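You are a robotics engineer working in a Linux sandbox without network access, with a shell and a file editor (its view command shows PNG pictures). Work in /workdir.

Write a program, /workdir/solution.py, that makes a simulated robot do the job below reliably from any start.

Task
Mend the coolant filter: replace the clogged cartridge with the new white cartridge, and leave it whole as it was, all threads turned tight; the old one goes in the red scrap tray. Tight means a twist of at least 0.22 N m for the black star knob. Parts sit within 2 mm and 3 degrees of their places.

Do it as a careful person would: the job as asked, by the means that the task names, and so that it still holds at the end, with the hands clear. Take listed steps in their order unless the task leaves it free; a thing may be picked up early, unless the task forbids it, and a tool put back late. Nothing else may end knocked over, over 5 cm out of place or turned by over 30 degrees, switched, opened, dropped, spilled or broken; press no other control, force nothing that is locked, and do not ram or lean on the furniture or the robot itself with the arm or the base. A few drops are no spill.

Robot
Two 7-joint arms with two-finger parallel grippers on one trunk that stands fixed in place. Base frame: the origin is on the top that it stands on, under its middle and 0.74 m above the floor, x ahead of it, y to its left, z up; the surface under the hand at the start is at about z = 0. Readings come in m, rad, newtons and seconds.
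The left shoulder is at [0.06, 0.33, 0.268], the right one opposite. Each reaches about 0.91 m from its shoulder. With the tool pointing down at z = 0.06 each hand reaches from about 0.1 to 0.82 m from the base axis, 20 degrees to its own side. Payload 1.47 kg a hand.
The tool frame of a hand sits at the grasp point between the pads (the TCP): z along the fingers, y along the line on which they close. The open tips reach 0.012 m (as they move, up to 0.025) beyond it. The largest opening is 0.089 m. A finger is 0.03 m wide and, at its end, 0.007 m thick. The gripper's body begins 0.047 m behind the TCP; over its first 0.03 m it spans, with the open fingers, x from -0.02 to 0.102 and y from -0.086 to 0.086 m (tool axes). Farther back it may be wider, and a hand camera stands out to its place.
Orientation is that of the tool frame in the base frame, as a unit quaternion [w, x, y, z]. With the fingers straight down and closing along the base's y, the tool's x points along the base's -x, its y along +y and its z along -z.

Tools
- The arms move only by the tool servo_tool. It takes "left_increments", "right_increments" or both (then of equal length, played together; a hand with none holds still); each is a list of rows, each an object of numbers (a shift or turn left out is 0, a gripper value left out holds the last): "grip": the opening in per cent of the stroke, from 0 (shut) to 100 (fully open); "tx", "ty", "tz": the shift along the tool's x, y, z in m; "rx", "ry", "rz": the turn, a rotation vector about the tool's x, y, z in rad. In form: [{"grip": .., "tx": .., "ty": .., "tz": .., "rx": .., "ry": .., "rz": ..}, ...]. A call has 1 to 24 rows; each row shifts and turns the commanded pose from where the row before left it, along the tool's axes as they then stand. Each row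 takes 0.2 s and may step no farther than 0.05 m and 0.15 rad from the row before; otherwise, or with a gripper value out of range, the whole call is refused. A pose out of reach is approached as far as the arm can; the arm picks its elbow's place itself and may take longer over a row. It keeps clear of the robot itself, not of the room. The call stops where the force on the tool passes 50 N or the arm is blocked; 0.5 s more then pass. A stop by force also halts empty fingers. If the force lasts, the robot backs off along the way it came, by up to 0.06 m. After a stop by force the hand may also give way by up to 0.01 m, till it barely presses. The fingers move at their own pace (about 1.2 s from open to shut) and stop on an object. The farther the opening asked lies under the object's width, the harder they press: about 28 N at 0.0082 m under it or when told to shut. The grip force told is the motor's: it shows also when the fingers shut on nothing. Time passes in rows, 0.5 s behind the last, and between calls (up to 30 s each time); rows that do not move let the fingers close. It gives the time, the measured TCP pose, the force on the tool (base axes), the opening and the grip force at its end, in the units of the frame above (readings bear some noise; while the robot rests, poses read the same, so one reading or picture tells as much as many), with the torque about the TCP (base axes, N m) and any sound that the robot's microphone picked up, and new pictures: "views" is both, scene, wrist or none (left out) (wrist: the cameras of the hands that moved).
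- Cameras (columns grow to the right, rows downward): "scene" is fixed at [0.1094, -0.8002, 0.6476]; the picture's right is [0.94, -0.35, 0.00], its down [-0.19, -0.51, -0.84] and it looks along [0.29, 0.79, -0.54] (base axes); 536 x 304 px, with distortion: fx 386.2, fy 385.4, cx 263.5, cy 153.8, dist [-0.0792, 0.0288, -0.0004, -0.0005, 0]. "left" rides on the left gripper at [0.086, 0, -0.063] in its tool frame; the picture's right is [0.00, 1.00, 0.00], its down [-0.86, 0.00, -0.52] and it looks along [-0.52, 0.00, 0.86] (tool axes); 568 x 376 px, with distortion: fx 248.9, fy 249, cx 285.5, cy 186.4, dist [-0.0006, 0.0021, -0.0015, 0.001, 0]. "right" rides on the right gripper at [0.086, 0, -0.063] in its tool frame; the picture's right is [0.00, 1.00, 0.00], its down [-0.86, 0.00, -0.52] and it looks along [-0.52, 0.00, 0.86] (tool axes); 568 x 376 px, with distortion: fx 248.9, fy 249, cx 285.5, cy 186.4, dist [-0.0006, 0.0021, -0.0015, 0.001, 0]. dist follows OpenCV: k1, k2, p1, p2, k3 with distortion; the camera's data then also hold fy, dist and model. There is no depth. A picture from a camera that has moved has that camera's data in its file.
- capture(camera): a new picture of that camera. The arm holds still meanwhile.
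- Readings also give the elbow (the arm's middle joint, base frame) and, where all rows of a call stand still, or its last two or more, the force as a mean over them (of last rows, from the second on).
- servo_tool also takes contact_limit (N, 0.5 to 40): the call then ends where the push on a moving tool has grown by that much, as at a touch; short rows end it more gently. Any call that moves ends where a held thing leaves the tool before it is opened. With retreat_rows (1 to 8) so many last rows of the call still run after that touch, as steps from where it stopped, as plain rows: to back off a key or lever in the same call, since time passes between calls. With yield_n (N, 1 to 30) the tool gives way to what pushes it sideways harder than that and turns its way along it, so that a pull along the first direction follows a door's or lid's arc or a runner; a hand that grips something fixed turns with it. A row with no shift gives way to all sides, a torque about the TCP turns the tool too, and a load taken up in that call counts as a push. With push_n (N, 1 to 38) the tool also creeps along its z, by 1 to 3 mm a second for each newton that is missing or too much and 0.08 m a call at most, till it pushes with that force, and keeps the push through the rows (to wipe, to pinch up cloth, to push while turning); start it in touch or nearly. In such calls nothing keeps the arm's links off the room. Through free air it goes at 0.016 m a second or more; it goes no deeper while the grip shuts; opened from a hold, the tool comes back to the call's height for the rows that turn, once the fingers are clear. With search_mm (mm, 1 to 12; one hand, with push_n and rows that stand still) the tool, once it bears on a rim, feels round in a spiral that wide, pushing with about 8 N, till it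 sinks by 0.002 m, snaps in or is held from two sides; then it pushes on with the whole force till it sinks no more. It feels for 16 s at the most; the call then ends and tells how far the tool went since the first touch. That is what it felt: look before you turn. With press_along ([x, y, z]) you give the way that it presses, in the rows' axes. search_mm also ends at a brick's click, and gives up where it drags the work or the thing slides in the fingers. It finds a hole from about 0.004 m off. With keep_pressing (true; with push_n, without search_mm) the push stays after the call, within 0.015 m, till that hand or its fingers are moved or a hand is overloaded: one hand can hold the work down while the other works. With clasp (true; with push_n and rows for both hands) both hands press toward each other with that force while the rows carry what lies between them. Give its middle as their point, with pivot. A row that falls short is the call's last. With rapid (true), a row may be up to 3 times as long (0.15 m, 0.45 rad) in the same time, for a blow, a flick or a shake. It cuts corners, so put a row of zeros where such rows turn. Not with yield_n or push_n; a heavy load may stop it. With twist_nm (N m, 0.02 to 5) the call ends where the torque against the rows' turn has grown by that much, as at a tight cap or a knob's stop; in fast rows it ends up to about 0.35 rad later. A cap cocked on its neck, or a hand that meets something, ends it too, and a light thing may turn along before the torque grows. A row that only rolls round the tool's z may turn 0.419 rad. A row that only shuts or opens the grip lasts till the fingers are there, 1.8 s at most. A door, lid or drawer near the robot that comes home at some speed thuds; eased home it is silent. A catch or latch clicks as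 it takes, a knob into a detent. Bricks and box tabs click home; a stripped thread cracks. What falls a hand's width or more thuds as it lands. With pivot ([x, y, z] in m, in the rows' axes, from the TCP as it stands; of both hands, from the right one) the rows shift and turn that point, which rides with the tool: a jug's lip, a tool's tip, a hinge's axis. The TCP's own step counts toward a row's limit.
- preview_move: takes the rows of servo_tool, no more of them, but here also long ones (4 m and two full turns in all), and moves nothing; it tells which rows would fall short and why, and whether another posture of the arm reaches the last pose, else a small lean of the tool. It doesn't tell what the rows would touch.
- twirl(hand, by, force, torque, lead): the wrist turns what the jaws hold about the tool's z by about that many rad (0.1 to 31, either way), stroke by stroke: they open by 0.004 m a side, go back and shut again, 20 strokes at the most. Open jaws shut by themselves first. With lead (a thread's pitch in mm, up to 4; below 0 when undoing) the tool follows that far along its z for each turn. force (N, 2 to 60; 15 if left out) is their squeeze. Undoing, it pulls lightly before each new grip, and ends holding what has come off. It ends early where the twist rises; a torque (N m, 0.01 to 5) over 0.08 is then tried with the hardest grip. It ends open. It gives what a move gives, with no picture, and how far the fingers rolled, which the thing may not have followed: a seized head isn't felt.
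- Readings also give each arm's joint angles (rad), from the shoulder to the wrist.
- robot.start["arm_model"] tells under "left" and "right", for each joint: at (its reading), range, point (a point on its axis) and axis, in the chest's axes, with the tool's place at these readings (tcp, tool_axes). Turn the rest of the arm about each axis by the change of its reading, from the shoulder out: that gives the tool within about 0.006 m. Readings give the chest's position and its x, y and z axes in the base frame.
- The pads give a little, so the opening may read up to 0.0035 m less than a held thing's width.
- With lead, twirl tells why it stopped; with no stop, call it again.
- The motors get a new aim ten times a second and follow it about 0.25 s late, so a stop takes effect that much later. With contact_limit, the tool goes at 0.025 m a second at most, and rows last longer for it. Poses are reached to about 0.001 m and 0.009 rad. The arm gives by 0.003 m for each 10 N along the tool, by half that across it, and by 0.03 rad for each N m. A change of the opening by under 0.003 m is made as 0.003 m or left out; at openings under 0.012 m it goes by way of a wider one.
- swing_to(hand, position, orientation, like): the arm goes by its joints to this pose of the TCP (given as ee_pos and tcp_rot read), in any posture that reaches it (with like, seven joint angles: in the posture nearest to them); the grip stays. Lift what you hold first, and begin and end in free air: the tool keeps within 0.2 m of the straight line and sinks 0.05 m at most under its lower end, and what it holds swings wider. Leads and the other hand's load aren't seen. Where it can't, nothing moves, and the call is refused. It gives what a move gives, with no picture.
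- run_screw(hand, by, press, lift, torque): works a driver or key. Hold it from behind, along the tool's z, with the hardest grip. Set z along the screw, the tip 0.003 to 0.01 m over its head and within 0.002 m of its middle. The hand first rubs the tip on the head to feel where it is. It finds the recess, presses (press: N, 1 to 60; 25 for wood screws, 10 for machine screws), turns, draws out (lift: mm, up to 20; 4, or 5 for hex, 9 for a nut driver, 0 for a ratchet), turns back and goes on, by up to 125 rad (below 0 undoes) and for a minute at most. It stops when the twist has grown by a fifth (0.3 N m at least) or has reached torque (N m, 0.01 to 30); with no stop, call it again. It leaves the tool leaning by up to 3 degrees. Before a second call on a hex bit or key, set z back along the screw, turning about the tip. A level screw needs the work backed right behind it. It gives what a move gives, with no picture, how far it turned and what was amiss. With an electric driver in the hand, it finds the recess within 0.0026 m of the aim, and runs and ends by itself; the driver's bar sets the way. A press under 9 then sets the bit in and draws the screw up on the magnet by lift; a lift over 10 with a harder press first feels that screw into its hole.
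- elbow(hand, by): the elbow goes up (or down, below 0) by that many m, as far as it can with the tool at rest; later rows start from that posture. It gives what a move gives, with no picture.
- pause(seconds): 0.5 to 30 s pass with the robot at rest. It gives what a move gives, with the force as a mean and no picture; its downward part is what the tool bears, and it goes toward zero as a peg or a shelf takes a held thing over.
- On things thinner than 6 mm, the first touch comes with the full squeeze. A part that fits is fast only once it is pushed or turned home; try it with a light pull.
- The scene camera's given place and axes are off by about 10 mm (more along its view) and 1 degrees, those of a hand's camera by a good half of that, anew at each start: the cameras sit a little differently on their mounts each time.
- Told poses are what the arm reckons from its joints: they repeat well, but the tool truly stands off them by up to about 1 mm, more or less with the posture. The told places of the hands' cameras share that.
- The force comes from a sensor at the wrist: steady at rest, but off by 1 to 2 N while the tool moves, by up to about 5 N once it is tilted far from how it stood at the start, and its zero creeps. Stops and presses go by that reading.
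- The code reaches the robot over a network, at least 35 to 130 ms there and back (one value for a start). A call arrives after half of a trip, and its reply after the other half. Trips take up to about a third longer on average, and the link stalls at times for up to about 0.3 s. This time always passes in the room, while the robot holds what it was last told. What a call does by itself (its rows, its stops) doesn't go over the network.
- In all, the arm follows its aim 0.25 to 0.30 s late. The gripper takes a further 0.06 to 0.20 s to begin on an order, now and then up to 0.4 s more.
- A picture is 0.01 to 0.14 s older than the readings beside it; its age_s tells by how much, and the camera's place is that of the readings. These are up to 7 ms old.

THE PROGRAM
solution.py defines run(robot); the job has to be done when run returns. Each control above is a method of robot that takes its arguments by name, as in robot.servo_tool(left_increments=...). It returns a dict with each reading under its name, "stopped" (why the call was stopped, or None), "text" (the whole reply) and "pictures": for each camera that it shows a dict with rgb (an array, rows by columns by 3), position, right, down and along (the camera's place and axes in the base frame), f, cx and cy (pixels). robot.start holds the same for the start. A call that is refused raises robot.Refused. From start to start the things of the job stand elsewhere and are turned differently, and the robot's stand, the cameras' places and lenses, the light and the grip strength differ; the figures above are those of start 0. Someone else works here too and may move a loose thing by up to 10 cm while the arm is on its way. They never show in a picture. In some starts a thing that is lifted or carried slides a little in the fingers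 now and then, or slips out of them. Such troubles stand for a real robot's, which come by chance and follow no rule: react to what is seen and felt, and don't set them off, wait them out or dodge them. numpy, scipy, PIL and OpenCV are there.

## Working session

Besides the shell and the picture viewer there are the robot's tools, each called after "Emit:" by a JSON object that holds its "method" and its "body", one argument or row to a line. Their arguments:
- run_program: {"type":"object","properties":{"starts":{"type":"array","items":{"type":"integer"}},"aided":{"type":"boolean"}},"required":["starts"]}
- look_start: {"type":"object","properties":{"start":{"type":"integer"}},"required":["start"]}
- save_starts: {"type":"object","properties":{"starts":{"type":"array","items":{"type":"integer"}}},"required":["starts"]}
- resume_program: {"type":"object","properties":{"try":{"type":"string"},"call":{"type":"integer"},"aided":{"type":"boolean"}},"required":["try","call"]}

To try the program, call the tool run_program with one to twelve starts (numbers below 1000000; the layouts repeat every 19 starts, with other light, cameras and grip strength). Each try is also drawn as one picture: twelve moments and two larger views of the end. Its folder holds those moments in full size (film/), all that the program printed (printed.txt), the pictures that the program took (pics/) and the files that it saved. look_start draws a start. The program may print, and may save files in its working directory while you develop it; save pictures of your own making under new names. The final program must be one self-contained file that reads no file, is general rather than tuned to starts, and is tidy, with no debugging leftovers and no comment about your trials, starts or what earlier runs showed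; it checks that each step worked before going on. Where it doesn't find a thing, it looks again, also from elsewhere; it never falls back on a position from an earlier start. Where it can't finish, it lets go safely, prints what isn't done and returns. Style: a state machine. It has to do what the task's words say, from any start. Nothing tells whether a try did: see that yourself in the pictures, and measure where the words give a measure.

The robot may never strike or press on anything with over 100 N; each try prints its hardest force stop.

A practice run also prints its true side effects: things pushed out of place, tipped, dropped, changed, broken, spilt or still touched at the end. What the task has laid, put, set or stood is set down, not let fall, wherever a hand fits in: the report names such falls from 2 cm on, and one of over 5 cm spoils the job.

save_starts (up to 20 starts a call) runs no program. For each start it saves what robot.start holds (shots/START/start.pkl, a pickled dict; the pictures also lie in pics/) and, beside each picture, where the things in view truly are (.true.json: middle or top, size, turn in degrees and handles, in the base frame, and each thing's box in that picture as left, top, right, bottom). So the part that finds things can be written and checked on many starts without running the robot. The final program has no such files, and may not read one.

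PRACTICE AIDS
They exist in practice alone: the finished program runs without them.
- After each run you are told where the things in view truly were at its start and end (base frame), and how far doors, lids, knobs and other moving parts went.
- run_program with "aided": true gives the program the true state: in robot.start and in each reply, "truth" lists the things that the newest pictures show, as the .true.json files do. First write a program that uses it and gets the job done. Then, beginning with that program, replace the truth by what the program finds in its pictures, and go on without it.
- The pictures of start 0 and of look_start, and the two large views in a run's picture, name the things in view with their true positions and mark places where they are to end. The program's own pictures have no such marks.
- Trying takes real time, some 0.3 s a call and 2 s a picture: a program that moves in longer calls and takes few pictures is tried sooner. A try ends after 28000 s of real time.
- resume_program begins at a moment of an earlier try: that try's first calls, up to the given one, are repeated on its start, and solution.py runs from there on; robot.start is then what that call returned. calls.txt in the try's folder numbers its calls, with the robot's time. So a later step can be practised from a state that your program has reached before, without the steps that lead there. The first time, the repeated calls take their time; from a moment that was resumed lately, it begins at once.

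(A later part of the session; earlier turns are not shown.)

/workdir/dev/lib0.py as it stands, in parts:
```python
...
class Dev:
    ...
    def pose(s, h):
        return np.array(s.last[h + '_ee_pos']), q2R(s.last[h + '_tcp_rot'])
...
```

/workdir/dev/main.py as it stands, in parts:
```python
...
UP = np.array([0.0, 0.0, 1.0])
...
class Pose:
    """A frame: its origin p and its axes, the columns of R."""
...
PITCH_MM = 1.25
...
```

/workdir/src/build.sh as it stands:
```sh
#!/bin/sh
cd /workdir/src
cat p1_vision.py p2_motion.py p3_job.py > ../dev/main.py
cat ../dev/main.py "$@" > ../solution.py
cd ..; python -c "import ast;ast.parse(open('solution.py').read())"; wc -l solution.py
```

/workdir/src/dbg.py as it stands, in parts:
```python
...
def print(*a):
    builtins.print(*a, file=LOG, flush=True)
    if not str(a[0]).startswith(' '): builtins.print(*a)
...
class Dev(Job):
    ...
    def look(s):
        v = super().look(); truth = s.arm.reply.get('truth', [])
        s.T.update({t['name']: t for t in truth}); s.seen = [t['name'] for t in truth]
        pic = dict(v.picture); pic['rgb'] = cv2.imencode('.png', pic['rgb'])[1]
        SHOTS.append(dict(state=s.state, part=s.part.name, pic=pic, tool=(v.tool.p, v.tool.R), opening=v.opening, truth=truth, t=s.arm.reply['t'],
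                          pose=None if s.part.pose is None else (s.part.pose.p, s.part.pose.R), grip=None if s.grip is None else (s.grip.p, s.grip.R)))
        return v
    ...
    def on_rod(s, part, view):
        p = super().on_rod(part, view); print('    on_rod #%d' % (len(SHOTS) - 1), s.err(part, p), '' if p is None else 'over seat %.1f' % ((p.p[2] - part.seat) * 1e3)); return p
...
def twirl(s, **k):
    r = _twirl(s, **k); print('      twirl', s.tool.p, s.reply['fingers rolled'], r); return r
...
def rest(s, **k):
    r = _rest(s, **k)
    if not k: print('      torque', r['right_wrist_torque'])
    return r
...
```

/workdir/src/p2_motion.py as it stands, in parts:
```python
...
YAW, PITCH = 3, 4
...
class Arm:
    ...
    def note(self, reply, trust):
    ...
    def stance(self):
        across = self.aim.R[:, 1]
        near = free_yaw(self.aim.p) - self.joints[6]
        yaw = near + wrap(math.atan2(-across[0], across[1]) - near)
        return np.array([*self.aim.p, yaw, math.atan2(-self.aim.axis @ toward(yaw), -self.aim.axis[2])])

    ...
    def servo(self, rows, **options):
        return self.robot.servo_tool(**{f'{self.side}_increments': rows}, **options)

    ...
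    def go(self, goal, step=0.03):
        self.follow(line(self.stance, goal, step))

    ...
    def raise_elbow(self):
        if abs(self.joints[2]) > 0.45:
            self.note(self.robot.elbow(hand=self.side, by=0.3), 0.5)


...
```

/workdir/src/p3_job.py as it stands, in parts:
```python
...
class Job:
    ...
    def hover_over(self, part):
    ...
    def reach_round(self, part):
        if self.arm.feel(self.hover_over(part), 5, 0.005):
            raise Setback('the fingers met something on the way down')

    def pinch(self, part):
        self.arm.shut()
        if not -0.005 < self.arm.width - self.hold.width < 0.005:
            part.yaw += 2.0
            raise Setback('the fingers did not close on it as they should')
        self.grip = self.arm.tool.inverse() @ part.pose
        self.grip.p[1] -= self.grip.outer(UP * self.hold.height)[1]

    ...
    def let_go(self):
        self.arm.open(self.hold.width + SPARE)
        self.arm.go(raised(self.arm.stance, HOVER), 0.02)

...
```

```bash
cd /workdir; sed -n 1,330p src/p3_job.py
```

```text
# ---------------------------------------------------------------------------- the job

HOME = np.array([0.27, -0.1, 0.38, 0.0, 0.0])
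HOME_JOINTS = [0.85, -0.5, 0.0, 2.0, 0.0, 1.5, -2.3]
LEFT_PARKING = np.array([0.3, 0.55, 0.4, 1.3])
STATIONS = [HOME[:3], np.array([0.33, -0.4, 0.38]), np.array([0.27, 0.12, 0.38])]
HOVER = 0.05
SPARE = 0.026
MARGIN = 0.015
FOUND = 0.6
PATIENCE = 10


class Job:
    """The state machine. Each state does one thing, checks it and returns the next state, or raises Setback."""

    def __init__(self, robot):
        self.robot = robot
        self.arm = Arm(robot, 'right')
        self.camera = Camera(self.arm.tool.inverse() @ picture_pose(robot.start['pictures']['right']))
        self.knob = Part('star knob', KNOB, 0.131)
        self.housing = Part('housing', HOUSING, BASE_TOP)
        self.retainer = Part('retainer', RETAINER, 0.101)
        self.old = Part('clogged cartridge', CARTRIDGE, BASE_TOP)
        self.new = Part('new cartridge', CARTRIDGE, BASE_TOP, 'lost')
        self.bench = Bench([self.knob, self.housing, self.retainer, self.old, self.new])
        self.steps = [(self.knob, 'bench'), (self.housing, 'bench'), (self.retainer, 'bench'), (self.old, 'tray'),
                      (self.new, 'rod'), (self.retainer, 'rod'), (self.housing, 'rod'), (self.knob, 'rod')]
        self.overview, self.closeups = [], []
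        self.ready = False
        self.tries = 0
        self.grip = self.hold = None

    @property
    def part(self):
        return self.steps[0][0]

    @property
    def goal(self):
        return self.steps[0][1]

    def run(self):
        state = self.prepare
        while state is not None:
            try:
                state = state()
            except (Setback, self.robot.Refused) as trouble:
                print(f'{self.part.name if self.ready else "survey"}: {trouble}')
                state = self.again(self.reset_posture if isinstance(trouble, OutOfReach) else self.recover)

    def again(self, state):
        self.tries += 1
        return state if self.tries <= PATIENCE else self.give_up

    # ------------------------------------------------------------------------ getting to know the bench

    def prepare(self):
        left = Arm(self.robot, 'left')
        start = left.stance
        left.go(at_height(start, max(start[2], LEFT_PARKING[2])))
        left.go(np.r_[LEFT_PARKING[:3], start[YAW] + wrap(LEFT_PARKING[YAW] - start[YAW]), 0.0])
        self.go_home()
        self.arm.open()
        return self.survey

    def survey(self):
        self.overview, finds = [], []
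        self.bench.rod = self.bench.tray = None
        for station in STATIONS:
            views = []
            for roll, pitch in ((-2.3, 0.35), (-0.75, 0.35), (0.85, 0.35), (2.0, 0.0)):
                self.arm.follow(arc(self.arm.stance, stance_at(station, free_yaw(station) - roll, pitch), 0.0))
                views.append(self.look())
            self.arm.raise_elbow()
            if self.camera.grey is None:
                self.camera.balance(views)
            self.overview += views
            self.bench.chart(self.overview)
            finds += [find(replace(HOUSING, marks=[]), view, station, 0.35, self.base_at, (0,), 6) for view in views]
            ranked, self.bench.tray = agreed(HOUSING, finds, 0.05), find_tray(self.overview, HOME, 0.5)
            if ranked and ranked[0][0] > 1.0 and self.bench.tray is not None:
                self.bench.rod = ranked[0][1].p * [1, 1, 0]
                self.bench.chart(self.overview)
                return self.calibrate
        raise Setback('the filter or the tray is not in sight')

    def base_at(self, place):
        return BASE_TOP if lookup(self.bench.to_tall, place) > -0.02 else None

    def calibrate(self):
        """Looks at the knob's insert from all round, to measure both the camera's mount and the rod's place."""
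        top, sightings, miss = self.bench.rod + KNOB_TOP * UP, [], np.inf
        for roll, ahead, side, height in ((1.3, 0.0, 0.0, 0.11), (1.3, 0.0, 0.0, 0.04), (-0.4, 0.03, 0.05, 0.04), (-0.4, 0.03, -0.05, 0.04),
                                          (-2.0, 0.03, -0.05, 0.04), (-2.0, 0.03, 0.05, 0.04), (-2.0, 0.0, 0.0, 0.11), (-2.0, 0.0, 0.0, 0.035)):
            self.travel(self.clear_above(stance_with(top, [ahead, side, height], free_yaw(top) - roll, 0.0)))
            view = self.look()
            ring = brass_ring(view, top, 0.04 if len(sightings) < 3 else 0.02)
            if ring is not None:
                sightings.append((view, ring))
                top, miss = self.camera.calibrate(sightings, top)
        if len(sightings) < 6 or miss > 0.8:
            self.camera.mount = self.camera.told
            raise Setback('the views of the knob do not agree')
        distant = [(view, brass_ring(view, top, 0.005)) for view in self.overview]
        top, _ = self.camera.calibrate(sightings + [(view, ring) for view, ring in distant if ring is not None], top)
        self.bench.rod, self.closeups = top * [1, 1, 0], [view for view, _ in sightings]
        return self.take_stock

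    def take_stock(self):
        for part in self.bench.parts:
            part.pose = Pose(self.bench.rod + part.seat * UP)
        self.bench.tray = find_tray(self.overview, self.bench.tray.p, 0.2) or self.bench.tray
        self.bench.chart(self.overview)
        views = self.overview + self.closeups
        ranked = self.standing_out(self.new, [self.sightings(self.new, view, HOME, 0.45, (0,), 8) for view in views], views)
        if ranked and ranked[0][0] > FOUND:
            self.new.place, self.new.pose = 'bench', ranked[0][1]
            self.bench.chart(self.overview)
        self.ready, self.tries = True, 0
        return self.locate

    # ------------------------------------------------------------------------ taking a part

    def locate(self):
        """Looks at the part from just above its grasp, until it is seen where the hand is about to take it."""
        part = self.part
        if part.place == 'lost':
            return self.search
        for _ in range(4):
            self.hover_over(part)
            before, pose = part.pose, self.spot(part, self.look())
            if pose is None:
                part.missed_at.append(part.shape.middle(before))
                part.place, part.yaw = 'lost', part.yaw + 2.0
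                raise Setback('it is not where it was expected')
            part.pose = pose
            if np.linalg.norm(pose.p - before.p) < 0.008 and pose.axis @ before.axis > 0.97:
                return self.grasp
        raise Setback('it does not stay in one place')

    def search(self):
        """Looks for the part from all round its last place, and then from farther off."""
        part = self.part
        self.arm.open()
        last = part.shape.middle(part.pose) * [1, 1, 0]
        views, finds, ranked = [], [], []
        for station, span in [(last + 0.24 * UP, 0.25)] + [(station, 0.35) for station in STATIONS]:
            for roll in (-2.1, 0.0, 2.1):
                stance = self.clear_above(stance_at(station, free_yaw(station) - roll, 0.35))
                if self.arm.reaches(np.vstack(self.route(stance))):
                    self.travel(stance)
                    views.append(self.look())
                    finds.append(self.sightings(part, views[-1], station, span, part.shape.rests, 5))
            ranked = self.standing_out(part, finds, views)
            if ranked and ranked[0][0] > 2 * FOUND:
                break
        if ranked and ranked[0][0] > FOUND:
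            part.place, part.pose = 'bench', ranked[0][1]
        else:
            self.travel(self.clear_above(stance_at(self.bench.rod + 0.2 * UP, free_yaw(self.bench.rod) + 2.0)))
            pose = self.on_rod(part, self.look())
            if pose is None:
                raise Setback('it is nowhere in sight')
            part.place, part.pose = 'rod', pose
        return self.locate

    def grasp(self):
        part = self.part
        self.reach_round(part)
        if part.place != 'rod':
            share, pose = fit(part.shape, part.pose, [self.look()], sliding(part.shape, part.pose), shown=0.3)
            if share < 0.4 or apart(part.shape.middle(pose), part.shape.middle(part.pose)) > 0.005:
                raise Setback('it is no longer between the fingers')
            part.pose = pose
        self.pinch(part)
        return self.unscrew if part is self.knob and part.place == 'rod' else self.lift

    def unscrew(self):
        for _ in range(7):
            stop = self.arm.twirl(by=-31, lead=-PITCH_MM)
            if stop and 'come off' in stop:
                return self.lift
            if stop:
                raise Setback(stop)
        raise Setback('it does not come off its thread')

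    def lift(self):
        part, start = self.part, self.arm.stance
        on_rod = part.place == 'rod'
        part.place, self.arm.load = 'hand', self.arm.width
        if on_rod:
            part.seat_yaw = part.yaw
            self.arm.go(raised(start, ROD_TIP + MARGIN - (self.arm.tool @ self.grip).p[2]), 0.02)
        else:
            way_out = self.way_out(start)
            if way_out.any():
                self.arm.go(raised(start, 0.004))
                self.arm.go(raised(start, 0.004) + way_out, 0.01)
            self.arm.go(raised(start, HOVER) + way_out, 0.02)
        self.arm.raise_elbow()
        if self.goal == 'tray':
            return self.discard
        return self.insert if self.goal == 'rod' and self.held_square() else self.set_down

    # ------------------------------------------------------------------------ putting it where it belongs

    def set_down(self):
        """Stands the part on a free spot, as upright as the wrist allows."""
        part = self.part
        standing, lying = self.landing_pitches()
        pitch = np.clip(standing, *PITCH_RANGE)
        if abs(pitch - standing) > 0.55:
            pitch = np.clip(lying, *PITCH_RANGE)
        self.lower(self.hover_with(part, self.bench.free_spots(3 if abs(pitch) < 0.3 else 10), pitch))
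        pose = self.spot(part, self.look())
        if pose is None:
            part.place = 'lost'
            raise Setback('it is not where it was set down')
        part.pose = pose
        if self.goal == 'bench' and pose.tilt < 0.2:
            return self.advance
        return self.again(self.locate)

    def discard(self):
        part, bench = self.part, self.bench
        pitch = np.clip(min(self.landing_pitches(), key=abs), *PITCH_RANGE)
        for _ in range(4):
            stance = self.hover_with(part, [(0.0, bench.tray.p + TRAY_FLOOR * UP)], pitch, 0.12)
            before, bench.tray = bench.tray, self.look_for_tray()
            if apart(before.p, bench.tray.p) < 0.02:
                break
        else:
            raise Setback('the tray does not stay in one place')
        self.lower(stance)
        pose = self.spot(part, self.look())
        self.travel(self.clear_above(raised(self.arm.stance, 0.1)))
        bench.tray = self.look_for_tray()
        part.pose = pose or part.pose
        if pose is None or not bench.in_tray(part.shape.middle(pose), 0.015):
            raise Setback('it is not in the tray')
        part.place = 'tray'
        return self.advance

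    def insert(self):
        """Lowers the part over the rod, and feels for the way on where it catches."""
        part, rod = self.part, self.bench.rod
        stance = self.hover_with(part, [(0.0, rod + (KNOB_TOP + MARGIN + 0.005) * UP)], 0.0, 0.0, part.seat_yaw)
        if not self.regauge() or not self.held_square():
            return self.set_down
        self.arm.go(stance_with(rod + (ROD_TIP + 0.007) * UP, self.grip.p, stance[YAW], 0.0), 0.01)
        seated = stance_with(rod + part.seat * UP, self.grip.p, stance[YAW], 0.0)
        if not self.arm.feel(raised(seated, -0.006), 3):
            raise Setback('it met nothing on the rod')
        for _ in range(1 if part is self.knob else 3):
            if self.height_over_seat() > 0.0015:
                self.arm.feel_for_hole()
                self.regauge()
        if self.height_over_seat() > (0.013 if part is self.knob else 0.003):
            raise Setback('it does not go down the rod')
        part.place, part.pose, self.arm.load = 'rod', Pose(rod + part.seat * UP), None
        return self.tighten if part is self.knob else self.check_seat

    def check_seat(self):
        part = self.part
        self.let_go()
        pose = self.on_rod(part, self.look())
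        if pose is None or pose.p[2] > part.seat + 0.0025:
            raise Setback('it does not sit in its place')
        return self.advance

    def tighten(self):
        for _ in range(5):
            if self.arm.twirl(by=31, lead=PITCH_MM, torque=TIGHT):
                break
        self.let_go()
        self.arm.raise_elbow()
        return self.check_knob

    def check_knob(self):
        """Sees that the knob is down on the housing, then turns it on until the wrist has twice felt it tight."""
        knob = self.knob
        knob.yaw = None
        self.hover_over(knob)
        pose = self.on_rod(knob, self.look())
        if pose is None or pose.p[2] > knob.seat + 0.003:
            raise Setback('it is not down on the housing')
        knob.pose = Pose(self.bench.rod + knob.seat * UP, pose.R)
        self.reach_round(knob)
        self.pinch(knob)
        felt = 0
        for _ in range(16):
            self.arm.go(self.arm.stance - [0, 0, 0, 0.035, 0])
            felt += self.arm.rest()['right_wrist_torque'][2] >= TIGHT
            if felt == 2:
                self.let_go()
                return self.advance
        return self.again(self.tighten)

    def advance(self):
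        self.steps.pop(0)
        self.tries = 0
        return self.locate if self.steps else self.finish

    def finish(self):
        self.arm.go(at_height(self.arm.stance, HOME[2]))
        print('Done: the new cartridge is in, the knob is tight and the clogged cartridge is in the tray.')

    # ------------------------------------------------------------------------ when a step fails

    def recover(self):
        """Gets the hand into free air, and works out where the part has to be taken up again."""
        part = self.part
        if not self.ready:
            return self.prepare
        if part.place == 'hand' and self.arm.load is None:
            part.pose = self.arm.tool @ self.grip
            part.place = 'lost'
            if apart(part.pose.p, self.bench.rod) < 0.01:
                part.place, part.pose = 'rod', Pose(self.bench.rod + part.seat * UP)
        elif part.place != 'hand' and self.hold and 0.005 < self.arm.width < self.hold.width + 0.01:
            self.arm.open(self.hold.width + SPARE)
        self.rise()
        return self.set_down if part.place == 'hand' else self.locate

    def reset_posture(self):
        state = self.recover()
        self.go_home()
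        return state
```

```bash
cd /workdir; sed -n '331,$p' src/p3_job.py
```

```text
    def give_up(self):
        """Sets down what the hand holds, gets clear and tells what is left to do."""
        for act in (self.put_aside, self.arm.open, self.rise):
            try:
                act()
            except (Setback, self.robot.Refused) as trouble:
                print(f'While letting go: {trouble}')
        places = {'bench': 'off the filter', 'tray': 'into the tray', 'rod': 'onto the filter'}
        print('Not done: ' + ', '.join(f'{part.name} {places[goal]}' for part, goal in self.steps) + ', knob tightened.')

    def put_aside(self):
        if self.arm.load:
            try:
                self.rise()
                self.set_down()
            finally:
                if self.arm.load:
                    self.arm.feel(at_height(self.arm.stance, 0.0), 3)

    # ------------------------------------------------------------------------ seeing

    def look(self):
        picture = self.arm.rest(views='wrist')['pictures']['right']
        tool = Pose(self.arm.tool.p, picture_pose(picture).R @ self.camera.told.R.T)
        return View(self.camera, picture, tool, self.arm.width)

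    def look_for_tray(self):
        tray = find_tray([self.look()], self.bench.tray.p, 0.25)
        if tray is None:
            self.travel(self.clear_above(at_height(self.arm.stance, HOME[2]) + [0, 0, 0, 0, 0.35]))
            tray = find_tray([self.look()], self.bench.tray.p, 0.4)
        if tray is None:
            raise Setback('the tray is not in sight')
        return tray

    def sightings(self, part, view, around, span, rests, count):
        found = find(part.shape, view, around[:3], span, self.bench.floor_for(part), rests, count)
        if part.shape is CARTRIDGE:
            found = [(share, pose) for share, pose in found if is_clogged(view, pose) in (None, part is self.old)]
        return found

    @staticmethod
    def standing_out(part, finds, views):
        """Ranks the finds, without those where some view shows bare bench."""
        return [(score, pose) for score, pose in agreed(part.shape, finds, 0.012)
                if all(view.shows_bare(pose.outer(part.shape.points)).mean() < 0.6 for view in views)]

    def spot(self, part, view):
        """The part's pose in a close view, at or near its last place, or None."""
        if part.place == 'rod':
            return self.on_rod(part, view)
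        share, pose = fit(part.shape, part.pose, [view], sliding(part.shape, part.pose))
        if apart(pose.p, part.pose.p) < 0.004:
            share += 0.08
        others = self.sightings(part, view, part.shape.middle(part.pose), 0.15, part.shape.rests, 3)
        share, pose = best_first([(share, pose)] + others)[0]
        return pose if share > FOUND else None

    def on_rod(self, part, view):
        """The part's pose if it is on the rod, seated or higher up, or None."""
        shape = part.shape if part.shape.star else replace(part.shape, marks=[])
        guesses = [Pose(self.bench.rod + (part.seat + up) * UP, turn(UP * spin))
                   for up in (0.0, 0.004, 0.008, 0.012) for spin in (np.arange(3) * LOBE / 3 if shape.star else [0.0])]
        shifts = [0.0002 * view.tool.R[:, 0], 0.0005 * view.tool.R[:, 1], 0.004 * UP]
        share, pose = best_first(fit(shape, guess, [view], about(guess.p, guess, shifts, [0.3 * UP])) for guess in guesses)[0]
        return pose if share > 0.5 else None

    def regauge(self):
        """Measures anew how the part sits in the fingers, in which it may have slid. Tells whether it was seen there."""
        view, shape = self.look(), self.part.shape
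        guess, axes = view.tool @ self.grip, view.tool.R.T
        if not shape.star:
            shape = replace(shape, marks=[])
        freedom = about(guess.outer(UP * self.hold.height), guess, axes * [[0.0003], [0.0007], [0.004]], axes * [[0.005], [0.02], [0.2]])
        share, pose = best_first(fit(shape, guess.nudged(np.r_[slide * axes[2], 0, 0, 0]), [view], freedom, (8, 5, 3, 2, 2), 0.3)
                                 for slide in (0.0, 0.005))[0]
        if share > 0.4:
            self.grip = view.tool.inverse() @ pose
        return share > 0.4

    def held_square(self):
        return self.hold is self.part.shape.standing and self.grip.tilt > math.pi - 0.06

    def landing_pitches(self):
        """The pitches at which the held part would stand upright and would lie level."""
        skew = 0.0 if self.held_square() else math.atan2(-self.grip.axis[0], -self.grip.axis[2])
        return -skew, math.copysign(math.pi / 2, skew) - skew

    def height_over_seat(self):
        return (self.arm.tool @ self.grip).p[2] - self.part.seat

    # ------------------------------------------------------------------------ moving

    def body(self, opening):
        """The hand and what it holds, as spheres in the tool frame."""
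        if not self.arm.load:
            return hand_spheres(opening)
        points = self.grip.outer(self.part.shape.points[::5])
        return np.vstack([hand_spheres(opening), np.c_[points, np.full(len(points), 0.002)]])

    def clear_above(self, stance):
        body, columns = self.body(self.arm.width), self.bench.columns()
        while stance[2] < HOME[2] and self.bench.clearance(stance[None], body, columns) < MARGIN:
            stance = raised(stance, 0.01)
        return stance

    def route(self, goal):
        """Legs that lead to a stance: up, over at the lowest height that is clear, and down."""
        start = self.arm.stance
        if apart(start, goal) < 0.02 and np.linalg.norm((goal - start)[YAW:]) < 0.4:
            return [line(start, goal, 0.02)]
        body, columns = self.body(self.arm.width), self.bench.columns()
        ways = []
        for z in np.arange(max(start[2], goal[2]), max(start[2], goal[2], 0.42) + 0.01, 0.02):
            for bow in (0.0, -0.05, 0.05):
                over = arc(at_height(start, z), at_height(goal, z), bow)
                room = self.bench.clearance(np.vstack([at_height(start, z), over]), body, columns, floor=0.08)
                ways.append((min(room, MARGIN), over))
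            if best_first(ways)[0][0] == MARGIN:
                break
        over = best_first(ways)[0][1]
        return [line(start, at_height(start, over[0, 2])), over, line(over[-1], goal)]

    def travel(self, goal):
        legs = self.route(goal)
        for leg in legs:
            if len(legs) == 1 or np.abs(leg[-1] - self.arm.stance).max() > 0.003:
                self.arm.follow(leg)
                if leg[-1, 2] > 0.12:
                    self.arm.raise_elbow()

    def hover(self, options, opening, height):
        """Takes the best of (cost, stance) that is clear and in reach, and goes to that height above it."""
        body, columns = self.body(opening), self.bench.columns(self.part)
        scored, failed = [], []
        for cost, stance in options:
            room = self.bench.clearance(line(raised(stance, 0.14), stance, 0.02), body, columns)
            if room > -0.03:
                scored.append((-cost - strain(stance) - 50 * max(MARGIN - room, 0), stance))
        for _, stance in best_first(scored):
            if len(failed) < 25 and all(np.linalg.norm((stance - other) * [8, 8, 0, 1, 2]) > 0.45 for other in failed):
                if self.arm.reaches(np.vstack(self.route(raised(stance, height)) + [stance])):
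                    self.travel(raised(stance, height))
                    return stance
                failed.append(stance)
        raise OutOfReach('there is no clear way to the place')

    def yaw_cost(self, yaw, wanted):
        return 0.0 if wanted is None else 0.15 * min(abs(wrap(yaw - wanted)), 1.5)

    def grasps(self, part):
        """The ways to take a part as it rests, as (cost, stance). They cost more the more the part must be regrasped."""
        shape, pose, hold = part.shape, part.pose, part.shape.hold(part.pose)
        pitches = (0.0, -0.26, 0.26, PITCH_RANGE[0], 0.5, 0.8, PITCH_RANGE[1])
        if hold is shape.lying:
            yaws = math.atan2(pose.axis[1], pose.axis[0]) + np.array([0, math.pi])
        elif hold is shape.standing and shape.star:
            yaws = math.atan2(pose.R[1, 0], pose.R[0, 0]) + np.arange(10) * LOBE / 2
        else:
            yaws = (part.yaw or 0.0) + ANGLES[::3]
        if hold is shape.standing:
            pitches = pitches[:1] if part.place == 'rod' else pitches[:4]
        point = pose.outer(UP * hold.height)
        floor = pose.outer(shape.points)[:, 2].min()
        options = []
        for pitch in pitches:
            sink = 0.015 * abs(math.sin(pitch)) + 0.01 * math.cos(pitch)
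            lack = max(0.0, 1 - (point[2] - floor - hold.ledge - 0.002) / sink)
            local = [-0.015 * lack * np.sign(pitch), 0, fingertip(hold.width) - 0.01 * (1 - lack)]
            for yaw in yaws:
                skew = wrap(math.atan2(pose.axis @ toward(yaw), pose.axis[2]) - pitch)
                left = 0.0 if self.goal == 'tray' else abs(skew + np.clip(-skew, *PITCH_RANGE))
                cost = left + 0.5 * lack + 0.15 * abs(pitch) + 0.4 * (hold is shape.standing and pitch != 0)
                options.append((cost + self.yaw_cost(yaw, part.yaw), stance_with(point, local, yaw, pitch)))
        return options

    def hover_over(self, part):
        self.hold = part.shape.hold(part.pose)
        opening = min(self.hold.width + SPARE, STROKE)
        if abs(self.arm.width - opening) > 0.004:
            self.arm.open(opening)
        stance = self.hover(self.grasps(part), opening, HOVER)
        part.yaw = stance[YAW]
        return stance

    def hover_with(self, part, spots, pitch, height=HOVER, yaw=None):
        """Carries the part to above one of the (cost, place) spots. Gives the stance at which it would touch."""
        R = attitudes(np.array([0, 0, 0, 0, pitch]))
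        corners = np.array([[x, 0, fingertip(self.arm.width)] for x in (-0.015, 0.015)])
        lowest = (np.vstack([self.grip.outer(part.shape.points), corners]) @ R[2]).min()
        middle = part.shape.middle(self.grip)
        options = [(cost + self.yaw_cost(option, yaw), stance_with(place + (middle @ R[2] - lowest) * UP, middle, option, pitch))
                   for cost, place in spots for option in (yaw or 0.0) + ANGLES[::3]]
        stance = self.hover(options, self.hold.width + SPARE, height)
        part.yaw = stance[YAW]
        return stance

    def reach_round(self, part):
        if self.arm.feel(self.hover_over(part), 5, 0.005):
            raise Setback('the fingers met something on the way down')

    def pinch(self, part):
        self.arm.shut()
        if not -0.005 < self.arm.width - self.hold.width < 0.005:
            part.yaw += 2.0
            raise Setback('the fingers did not close on it as they should')
        self.grip = self.arm.tool.inverse() @ part.pose
        self.grip.p[1] -= self.grip.outer(UP * self.hold.height)[1]

    def way_out(self, start):
        """The shift that a part needs, if any, to come out from under something before it is lifted."""
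        body, columns = self.body(self.arm.width), self.bench.columns()
        shifts = [np.zeros(5)] + [np.r_[0.025 * spoke, 0, 0] for spoke in CIRCLE[::5]]
        rooms = [self.bench.clearance(line(raised(start, 0.03) + shift, raised(start, 0.12) + shift, 0.015), body, columns)
                 for shift in shifts]
        return shifts[0] if rooms[0] > 0.003 else shifts[int(np.argmax(rooms))]

    def lower(self, stance):
        """Lowers the part until it rests, and lets go."""
        part = self.part
        self.arm.go(raised(stance, HOVER))
        touched = self.arm.feel(raised(stance, -0.012), 3, 0.003)
        if not touched or self.arm.tool.p[2] > stance[2] + 0.018:
            self.bench.blocked.append(part.shape.middle(self.arm.tool @ self.grip))
            raise Setback('it did not come to rest where it should')
        pose = self.arm.tool @ self.grip
        rest = min(np.radians(part.shape.rests), key=lambda tilt: abs(tilt - pose.tilt))
        middle = part.shape.middle(pose)
        heading = math.atan2(pose.axis[1], pose.axis[0]) if rest else math.atan2(pose.R[1, 0], pose.R[0, 0])
        part.place, part.pose = 'bench', part.shape.resting(middle, self.bench.floor_for(part)(middle) or 0.0, rest, heading)
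        self.let_go()

    def let_go(self):
        self.arm.open(self.hold.width + SPARE)
        self.arm.go(raised(self.arm.stance, HOVER), 0.02)

    def rise(self):
        start = self.arm.stance
        self.arm.feel(at_height(start, max(start[2], 0.25)), 10, 0.005)

    def go_home(self):
        start = self.arm.stance
        self.arm.go(at_height(start, max(start[2], HOME[2] + 0.05 * bool(self.arm.load))))
        self.arm.swing(raised(HOME, 0.05 * bool(self.arm.load)), HOME_JOINTS)


def run(robot):
    Job(robot).run()
```

```bash
cd /workdir; ls runs | tail -20; for d in runs/016*; do echo == $d; ls $d; grep -nE "torque|twirl" $d/full.txt | tail -24; done; grep -n "twirl" runs/016_start0/calls.txt | head
```

```text
010_start12
010_start13
010_start14
010_start15
010_start16
010_start17
010_start18
010_start7
010_start8
010_start9
011_start7
012_start7
013_start7
014_start7
015_start12
015_start7
016_start0
016_start1
016_start10
016_start5
== runs/016_start0
calls.txt
film
film.png
full.txt
log.pkl
pics
printed.txt
solution.py
12:      twirl [ 0.2102 -0.0502  0.1648] -14.137 None
13:      twirl [ 0.2104 -0.0498  0.1669] -12.566 None
14:      twirl [ 0.2101 -0.0501  0.1747] -12.566 it has come off its thread and is still held
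124:      twirl [ 0.2105 -0.0497  0.1643] 21.118 None
125:      twirl [ 0.2101 -0.0499  0.1601] 15.882 None
126:      twirl [ 0.2099 -0.0497  0.1598] 1.484 the twist at the wrist rose to the torque asked for
131:      torque [-0.29, 0.07, 0.16]
132:      torque [0.42, -0.07, 0.1]
133:      torque [0.22, -0.07, 0.27]
134:      torque [0.16, 0.07, 0.04]
135:      torque [0.34, -0.04, 0.13]
136:      torque [0.28, 0.01, 0.03]
137:      torque [-0.27, 0.06, -0.1]
138:      torque [0.59, -0.07, -0.01]
139:      torque [-0.43, 0.18, 0.07]
140:      torque [0.37, 0.0, 0.27]
141:      torque [0.37, -0.35, 0.44]
142:      torque [-0.35, 0.36, 0.2]
143:      torque [0.34, -0.36, 0.54]
== runs/016_start1
calls.txt
film
film.png
full.txt
log.pkl
pics
printed.txt
solution.py
12:      twirl [ 0.2102 -0.0002  0.1653] -13.439 None
13:      twirl [ 0.21   -0.0005  0.1679] -12.392 None
14:      twirl [ 0.2104 -0.0003  0.1751] -12.566 it has come off its thread and is still held
111:      twirl [ 0.2101 -0.0008  0.1655] 21.118 None
112:      twirl [ 0.2105 -0.0001  0.1612] 15.882 None
113:      twirl [ 0.2102 -0.0005  0.1611] 1.484 the twist at the wrist rose to the torque asked for
118:      torque [0.03, 0.0, 0.27]
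119:      torque [0.03, 0.01, 0.21]
120:      torque [0.08, -0.02, 0.2]
121:      torque [0.11, -0.03, 0.2]
122:      torque [0.13, 0.07, 0.05]
123:      torque [0.19, 0.04, -0.01]
124:      torque [0.19, 0.06, 0.07]
125:      torque [-0.17, 0.1, 0.08]
126:      torque [0.4, -0.01, 0.05]
127:      torque [0.17, -0.06, 0.36]
128:      torque [0.1, 0.16, 0.35]
== runs/016_start10
calls.txt
film
film.png
full.txt
log.pkl
pics
printed.txt
solution.py
12:      twirl [ 0.1598 -0.1493  0.1631] -14.312 None
13:      twirl [ 0.1602 -0.1498  0.166 ] -12.566 None
14:      twirl [ 0.1605 -0.15    0.1726] -12.566 it has come off its thread and is still held
123:      twirl [ 0.1601 -0.15    0.1652] 20.071 None
124:      twirl [ 0.16   -0.1502  0.1615] 16.057 None
125:      twirl [ 0.1602 -0.15    0.161 ] 1.868 the twist at the wrist rose to the torque asked for
130:      torque [0.23, 0.01, 0.07]
131:      torque [-0.35, -0.06, 0.21]
132:      torque [-0.23, 0.0, 0.2]
133:      torque [-0.3, 0.15, -0.16]
134:      torque [-0.54, -0.07, -0.04]
135:      torque [-0.3, -0.06, 0.15]
136:      torque [-0.05, 0.07, -0.38]
137:      torque [-0.71, -0.02, -0.03]
138:      torque [-0.02, 0.22, -0.06]
139:      torque [-0.2, -0.12, 0.34]
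140:      torque [-0.64, 0.44, 0.22]
141:      torque [0.44, -0.29, 0.27]
142:      torque [-0.35, 0.14, 0.42]
== runs/016_start5
calls.txt
film
film.png
full.txt
log.pkl
pics
printed.txt
solution.py
12:      twirl [ 0.2101 -0.1496  0.1647] -14.137 None
13:      twirl [ 0.2104 -0.1496  0.167 ] -12.566 None
14:      twirl [ 0.2099 -0.1499  0.1745] -12.566 it has come off its thread and is still held
115:      twirl [ 0.2097 -0.1498  0.1652] 20.42 None
116:      twirl [ 0.2099 -0.1498  0.1628] 16.93 None
117:      twirl [ 0.2102 -0.1498  0.1629] 0.698 the twist at the wrist rose to the torque asked for
122:      torque [-0.11, 0.11, -0.08]
123:      torque [0.34, -0.13, 0.09]
124:      torque [0.21, -0.21, 0.09]
125:      torque [0.46, -0.11, -0.12]
126:      torque [-0.35, -0.13, 0.12]
127:      torque [-0.46, -0.02, -0.11]
128:      torque [0.35, -0.12, -0.08]
129:      torque [0.11, 0.07, -0.27]
130:      torque [0.48, 0.0, -0.25]
131:      torque [0.51, -0.18, -0.08]
132:      torque [-0.49, 0.16, 0.14]
133:      torque [-0.06, -0.31, 0.37]
134:      torque [-0.37, -0.02, 0.36]
41:41 124.5 s twirl
42:42 186.6 s twirl
43:43 246.8 s twirl
229:229 597.5 s twirl
230:230 660.7 s twirl
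231:231 685.0 s twirl
```

```bash
cd /workdir; tail -30 runs/016_start0/printed.txt; echo; grep -il "twirl" runs/*/calls.txt; echo; cat runs/015_start12/printed.txt | tail -60
```

```text
Done: the new cartridge is in, the knob is tight and the clogged cartridge is in the tray.

runs/002_start2/calls.txt
runs/003_start2/calls.txt
runs/004_start2/calls.txt
runs/005_start2/calls.txt
runs/006_start2/calls.txt
runs/009_start0/calls.txt
runs/009_start1/calls.txt
runs/009_start3/calls.txt
runs/009_start4/calls.txt
runs/009_start5/calls.txt
runs/009_start6/calls.txt
runs/010_start10/calls.txt
runs/010_start11/calls.txt
runs/010_start12/calls.txt
runs/010_start13/calls.txt
runs/010_start14/calls.txt
runs/010_start15/calls.txt
runs/010_start16/calls.txt
runs/010_start17/calls.txt
runs/010_start18/calls.txt
runs/010_start7/calls.txt
runs/010_start8/calls.txt
runs/010_start9/calls.txt
runs/011_start7/calls.txt
runs/012_start7/calls.txt
runs/013_start7/calls.txt
runs/014_start7/calls.txt
runs/015_start12/calls.txt
runs/015_start7/calls.txt
runs/016_start0/calls.txt
runs/016_start1/calls.txt
runs/016_start10/calls.txt
runs/016_start5/calls.txt
```

```bash
cd /workdir; cat > src/x_torque.py <<'EOF'

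class Trial(Dev):
    def ky(s):
        r = s.arm.rest(views='wrist'); t = [t for t in r['truth'] if t['name'] == 'black star knob'][0]
        return {k: t[k] for k in t if k in ('centre', 'turn', 'yaw', 'turn_deg', 'yaw_deg')}
    def tq(s, n=5):
        out = [s.arm.note(s.arm.servo([{}]), 0.0)['right_wrist_torque'][2] for _ in range(n)]
        a = s.arm.note(s.arm.servo([{}] * 6), 0.0)['right_wrist_torque'][2]
        b = s.arm.note(s.robot.pause(seconds=1.5), 0.0)['right_wrist_torque'][2]
        return out, a, b, s.arm.reply['right_force']
    def unscrew(s):
        print('first', [t for t in s.arm.rest(views='wrist')['truth'] if t['name'] == 'black star knob'], s.tq())
        for tor in (0.22, 0.3, 0.4):
            s.arm.twirl(by=-4, lead=-PITCH_MM); print('undone', s.ky())
            s.arm.twirl(by=31, lead=PITCH_MM, torque=tor); print('twirl', tor, s.ky(), s.arm.reply['text'][:300].replace('\n', ' | '))
            s.let_go(); s.arm.raise_elbow(); k = s.knob; k.yaw = None
            s.hover_over(k); pose = s.on_rod(k, s.look()); k.pose = Pose(s.bench.rod + k.seat * UP, pose.R)
            s.reach_round(k); s.pinch(k); print('pinched', s.ky(), s.arm.width, s.tq())
            if tor == 0.3:
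                for i in range(10):
                    s.arm.go(s.arm.stance - [0, 0, 0, 0.035, 0]); print('step', i, round(math.degrees(s.arm.stance[YAW]), 1), s.arm.width, s.tq(3), s.ky())
            else:
                for lim in (0.25, 0.3, 0.35, 0.4):
                    r = s.arm.note(s.arm.servo([{'rz': 0.015}] * 24, twist_nm=lim), 1.0)
                    print('twist', lim, r['stopped'], round(math.degrees(s.arm.stance[YAW]), 1), r['right_wrist_torque'], s.arm.width, s.tq(2), s.ky())
        s.let_go()
        return None
EOF
src/build.sh dbg.py x_torque.py
```

```text
1495 solution.py
```

Emit:
{"method": "run_program", "body": {
  "starts": [3,11],
  "aided": true
}}

```text
start 3: the program ran to its end; ended at 406 s after 231 calls; force stops 0; side effects: none; picture: runs/017_start3/film.png
truly, at the start (base frame, m): white cartridge middle [0.152, -0.206, 0.032], turned -123.0 degrees; blue filter housing middle [0.26, -0.05, 0.087], turned -90.0 degrees; black star knob middle [0.26, -0.05, 0.143], turned -90.0 degrees; scrap top [0.158, 0.122, 0.004], turned -111.0 degrees; leaflet middle [0.605, -0.063, 0.133], turned -111.0 degrees; red scrap tray middle [0.158, 0.122, 0.018], turned -111.0 degrees
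truly, at the end (base frame, m): white cartridge middle [0.152, -0.206, 0.032], turned -123.0 degrees; blue filter housing middle [0.26, -0.05, 0.087], turned -90.0 degrees; black star knob middle [0.26, -0.05, 0.142], turned -113.0 degrees; scrap top [0.158, 0.122, 0.004], turned -111.0 degrees; red scrap tray middle [0.158, 0.122, 0.018], turned -111.0 degrees; leaflet middle [0.605, -0.063, 0.133], turned -111.0 degrees
 ([-0.01, 0.0, -0.11], 0.11, -0.12, [-3.6, 0.9, 0.2]) {'centre': [0.26, -0.05, 0.142], 'yaw': -107.0}
step 3 -22.0 0.0348 ([0.13, 0.02, 0.08], 0.08, -0.03, [1.5, 3.4, -3.6]) {'centre': [0.26, -0.05, 0.142], 'yaw': -108.0}
step 4 -24.0 0.0348 ([0.15, 0.2, 0.01], 0.05, -0.1, [-1.1, 4.0, -2.0]) {'centre': [0.26, -0.05, 0.142], 'yaw': -108.0}
step 5 -25.9 0.0344 ([0.21, -0.06, 0.11], -0.01, -0.05, [1.4, 3.7, -4.0]) {'centre': [0.26, -0.05, 0.142], 'yaw': -108.0}
step 6 -27.9 0.0344 ([0.08, 0.01, -0.15], -0.17, 0.01, [-1.7, 7.4, -7.8]) {'centre': [0.26, -0.05, 0.142], 'yaw': -108.0}
step 7 -30.0 0.034 ([0.05, 0.1, -0.05], -0.2, -0.18, [-1.0, 4.9, -4.4]) {'centre': [0.26, -0.05, 0.142], 'yaw': -107.0}
step 8 -32.0 0.0336 ([0.11, -0.15, -0.11], -0.26, -0.25, [-2.0, 0.7, -0.4]) {'centre': [0.26, -0.05, 0.142], 'yaw': -107.0}
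step 9 -34.0 0.0336 ([0.2, 0.08, 0.07], -0.01, -0.21, [0.7, -1.2, 0.1]) {'centre': [0.26, -0.05, 0.142], 'yaw': -108.0}
undone {'centre': [0.26, -0.05, 0.143], 'yaw': 122.0}
twirl 0.4 {'centre': [0.26, -0.05, 0.142], 'yaw': -113.0} t: 351.9 | left_ee_pos: [0.3001, 0.5501, 0.3998] | left_tcp_rot: [-0.002, -0.606, 0.795, 0.0] | left_force: [-0.2, -0.1, 0.5] | left_mean force: [-0.21, -0.11, 0.43] | left_wrist_torque: [-0.03, -0.04, 0.0] | left_width: 0.0887 | left_gripper_force: 0.1 | left_joint angles: [0.119, -0.609, -0.559, 1.983, -0.309, 1.
pinched {'centre': [0.26, -0.05, 0.142], 'yaw': -113.0} 0.0348 ([-0.11, -0.07, -0.04, 0.11, -0.08], 0.0, 0.08, [0.9, 2.6, 0.1])
twist 0.25 stopped in row 3 (right hand): the torque grew by the amount asked; the commanded pose is now the measured one -24.0 [0.41, -0.28, -0.05] 0.0348 ([0.0, 0.02], 0.06, 0.05, [0.8, 2.6, 0.2]) {'centre': [0.26, -0.05, 0.142], 'yaw': -113.0}
twist 0.3 stopped in row 3 (right hand): the torque grew by the amount asked; the commanded pose is now the measured one -24.0 [-0.3, 0.11, -0.08] 0.0348 ([0.06, 0.07], 0.06, 0.05, [-0.8, -0.4, 0.0]) {'centre': [0.26, -0.05, 0.142], 'yaw': -113.0}
twist 0.35 stopped in row 3 (right hand): the torque grew by the amount asked; the commanded pose is now the measured one -24.6 [-0.16, 0.1, -0.27] 0.0348 ([-0.18, 0.04], 0.07, 0.1, [0.8, 2.2, 0.1]) {'centre': [0.26, -0.05, 0.142], 'yaw': -113.0}
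twist 0.4 stopped in row 4 (right hand): the torque grew by the amount asked; the commanded pose is now the measured one -25.7 [-0.22, 0.09, -0.26] 0.0348 ([-0.25, -0.2], -0.06, -0.03, [-1.7, -1.4, 0.1]) {'centre': [0.26, -0.05, 0.142], 'yaw': -113.0}

start 11: the program ran to its end; ended at 441 s after 237 calls; force stops 0; side effects: none; picture: runs/017_start11/film.png
truly, at the start (base frame, m): white cartridge middle [-0.002, -0.11, 0.032], turned -120.0 degrees; blue filter housing middle [0.21, -0.1, 0.087], turned -90.0 degrees; black star knob middle [0.21, -0.1, 0.143], turned -90.0 degrees; scrap top [0.19, 0.131, 0.004], turned -67.0 degrees; leaflet middle [0.467, 0.021, 0.133], turned -104.0 degrees
truly, at the end (base frame, m): white cartridge middle [-0.002, -0.11, 0.032], turned -120.0 degrees; blue filter housing middle [0.21, -0.1, 0.087], turned -90.0 degrees; black star knob middle [0.21, -0.1, 0.142], turned -118.0 degrees; scrap top [0.19, 0.131, 0.004], turned -67.0 degrees; leaflet middle [0.467, 0.021, 0.133], turned -104.0 degrees; red scrap tray middle [0.19, 0.131, 0.018], turned -67.0 degrees
4, 0.04], -0.02, -0.14, [-1.9, -3.2, -0.4]) {'centre': [0.21, -0.1, 0.142], 'yaw': -111.0}
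step 3 -27.5 0.0343 ([0.08, 0.0, -0.01], -0.24, -0.15, [1.3, 0.6, -0.3]) {'centre': [0.21, -0.1, 0.142], 'yaw': -111.0}
step 4 -29.5 0.0343 ([-0.01, -0.18, -0.2], 0.02, 0.03, [0.5, 4.9, -3.5]) {'centre': [0.21, -0.1, 0.142], 'yaw': -110.0}
step 5 -31.5 0.0339 ([0.0, -0.1, -0.27], -0.02, -0.16, [1.7, 3.0, -1.8]) {'centre': [0.21, -0.1, 0.142], 'yaw': -110.0}
step 6 -33.5 0.0339 ([-0.16, -0.22, -0.02], -0.18, -0.27, [-2.5, -3.0, -0.3]) {'centre': [0.21, -0.1, 0.142], 'yaw': -109.0}
step 7 -35.4 0.0335 ([0.24, -0.07, -0.24], -0.19, -0.24, [0.1, -2.1, -0.7]) {'centre': [0.21, -0.1, 0.142], 'yaw': -109.0}
step 8 -37.3 0.0331 ([0.05, 0.23, -0.05], -0.07, -0.14, [1.1, -0.2, -4.3]) {'centre': [0.21, -0.1, 0.142], 'yaw': -110.0}
step 9 -39.2 0.0331 ([0.11, 0.0, -0.03], -0.04, -0.04, [3.1, 1.5, -4.1]) {'centre': [0.21, -0.1, 0.142], 'yaw': -111.0}
undone {'centre': [0.21, -0.1, 0.143], 'yaw': 119.0}
twirl 0.4 {'centre': [0.21, -0.1, 0.142], 'yaw': -118.0} t: 384.2 | left_ee_pos: [0.3005, 0.5499, 0.3997] | left_tcp_rot: [0.001, -0.604, 0.797, 0.001] | left_force: [-0.3, -0.4, 0.1] | left_mean force: [-0.28, -0.41, 0.11] | left_wrist_torque: [0.1, -0.04, -0.01] | left_width: 0.0889 | left_gripper_force: 0.1 | left_joint angles: [0.176, -0.634, -0.585, 1.986, -0.339, 1
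pinched {'centre': [0.21, -0.1, 0.142], 'yaw': -118.0} 0.0347 ([-0.09, 0.03, 0.05, -0.1, 0.04], -0.04, 0.0, [3.4, -0.7, -0.3])
twist 0.25 stopped in row 3 (right hand): the torque grew by the amount asked; the commanded pose is now the measured one -27.4 [-0.25, 0.18, -0.28] 0.0347 ([-0.07, -0.18], 0.09, 0.04, [-0.9, -0.9, -0.2]) {'centre': [0.21, -0.1, 0.142], 'yaw': -118.0}
twist 0.3 stopped in row 3 (right hand): the torque grew by the amount asked; the commanded pose is now the measured one -27.4 [0.35, -0.12, -0.08] 0.0347 ([-0.21, 0.01], -0.07, -0.04, [0.8, 1.2, -0.2]) {'centre': [0.21, -0.1, 0.142], 'yaw': -118.0}
twist 0.35 stopped in row 3 (right hand): the torque grew by the amount asked; the commanded pose is now the measured one -27.8 [0.35, -0.16, -0.09] 0.0347 ([-0.21, -0.06], -0.08, -0.08, [-1.0, -2.4, 0.8]) {'centre': [0.21, -0.1, 0.142], 'yaw': -118.0}
twist 0.4 stopped in row 3 (right hand): the torque grew by the amount asked; the commanded pose is now the measured one -28.2 [-0.12, 0.18, -0.25] 0.0347 ([-0.06, 0.06], -0.11, -0.11, [0.4, 0.0, -0.1]) {'centre': [0.21, -0.1, 0.142], 'yaw': -118.0}
```

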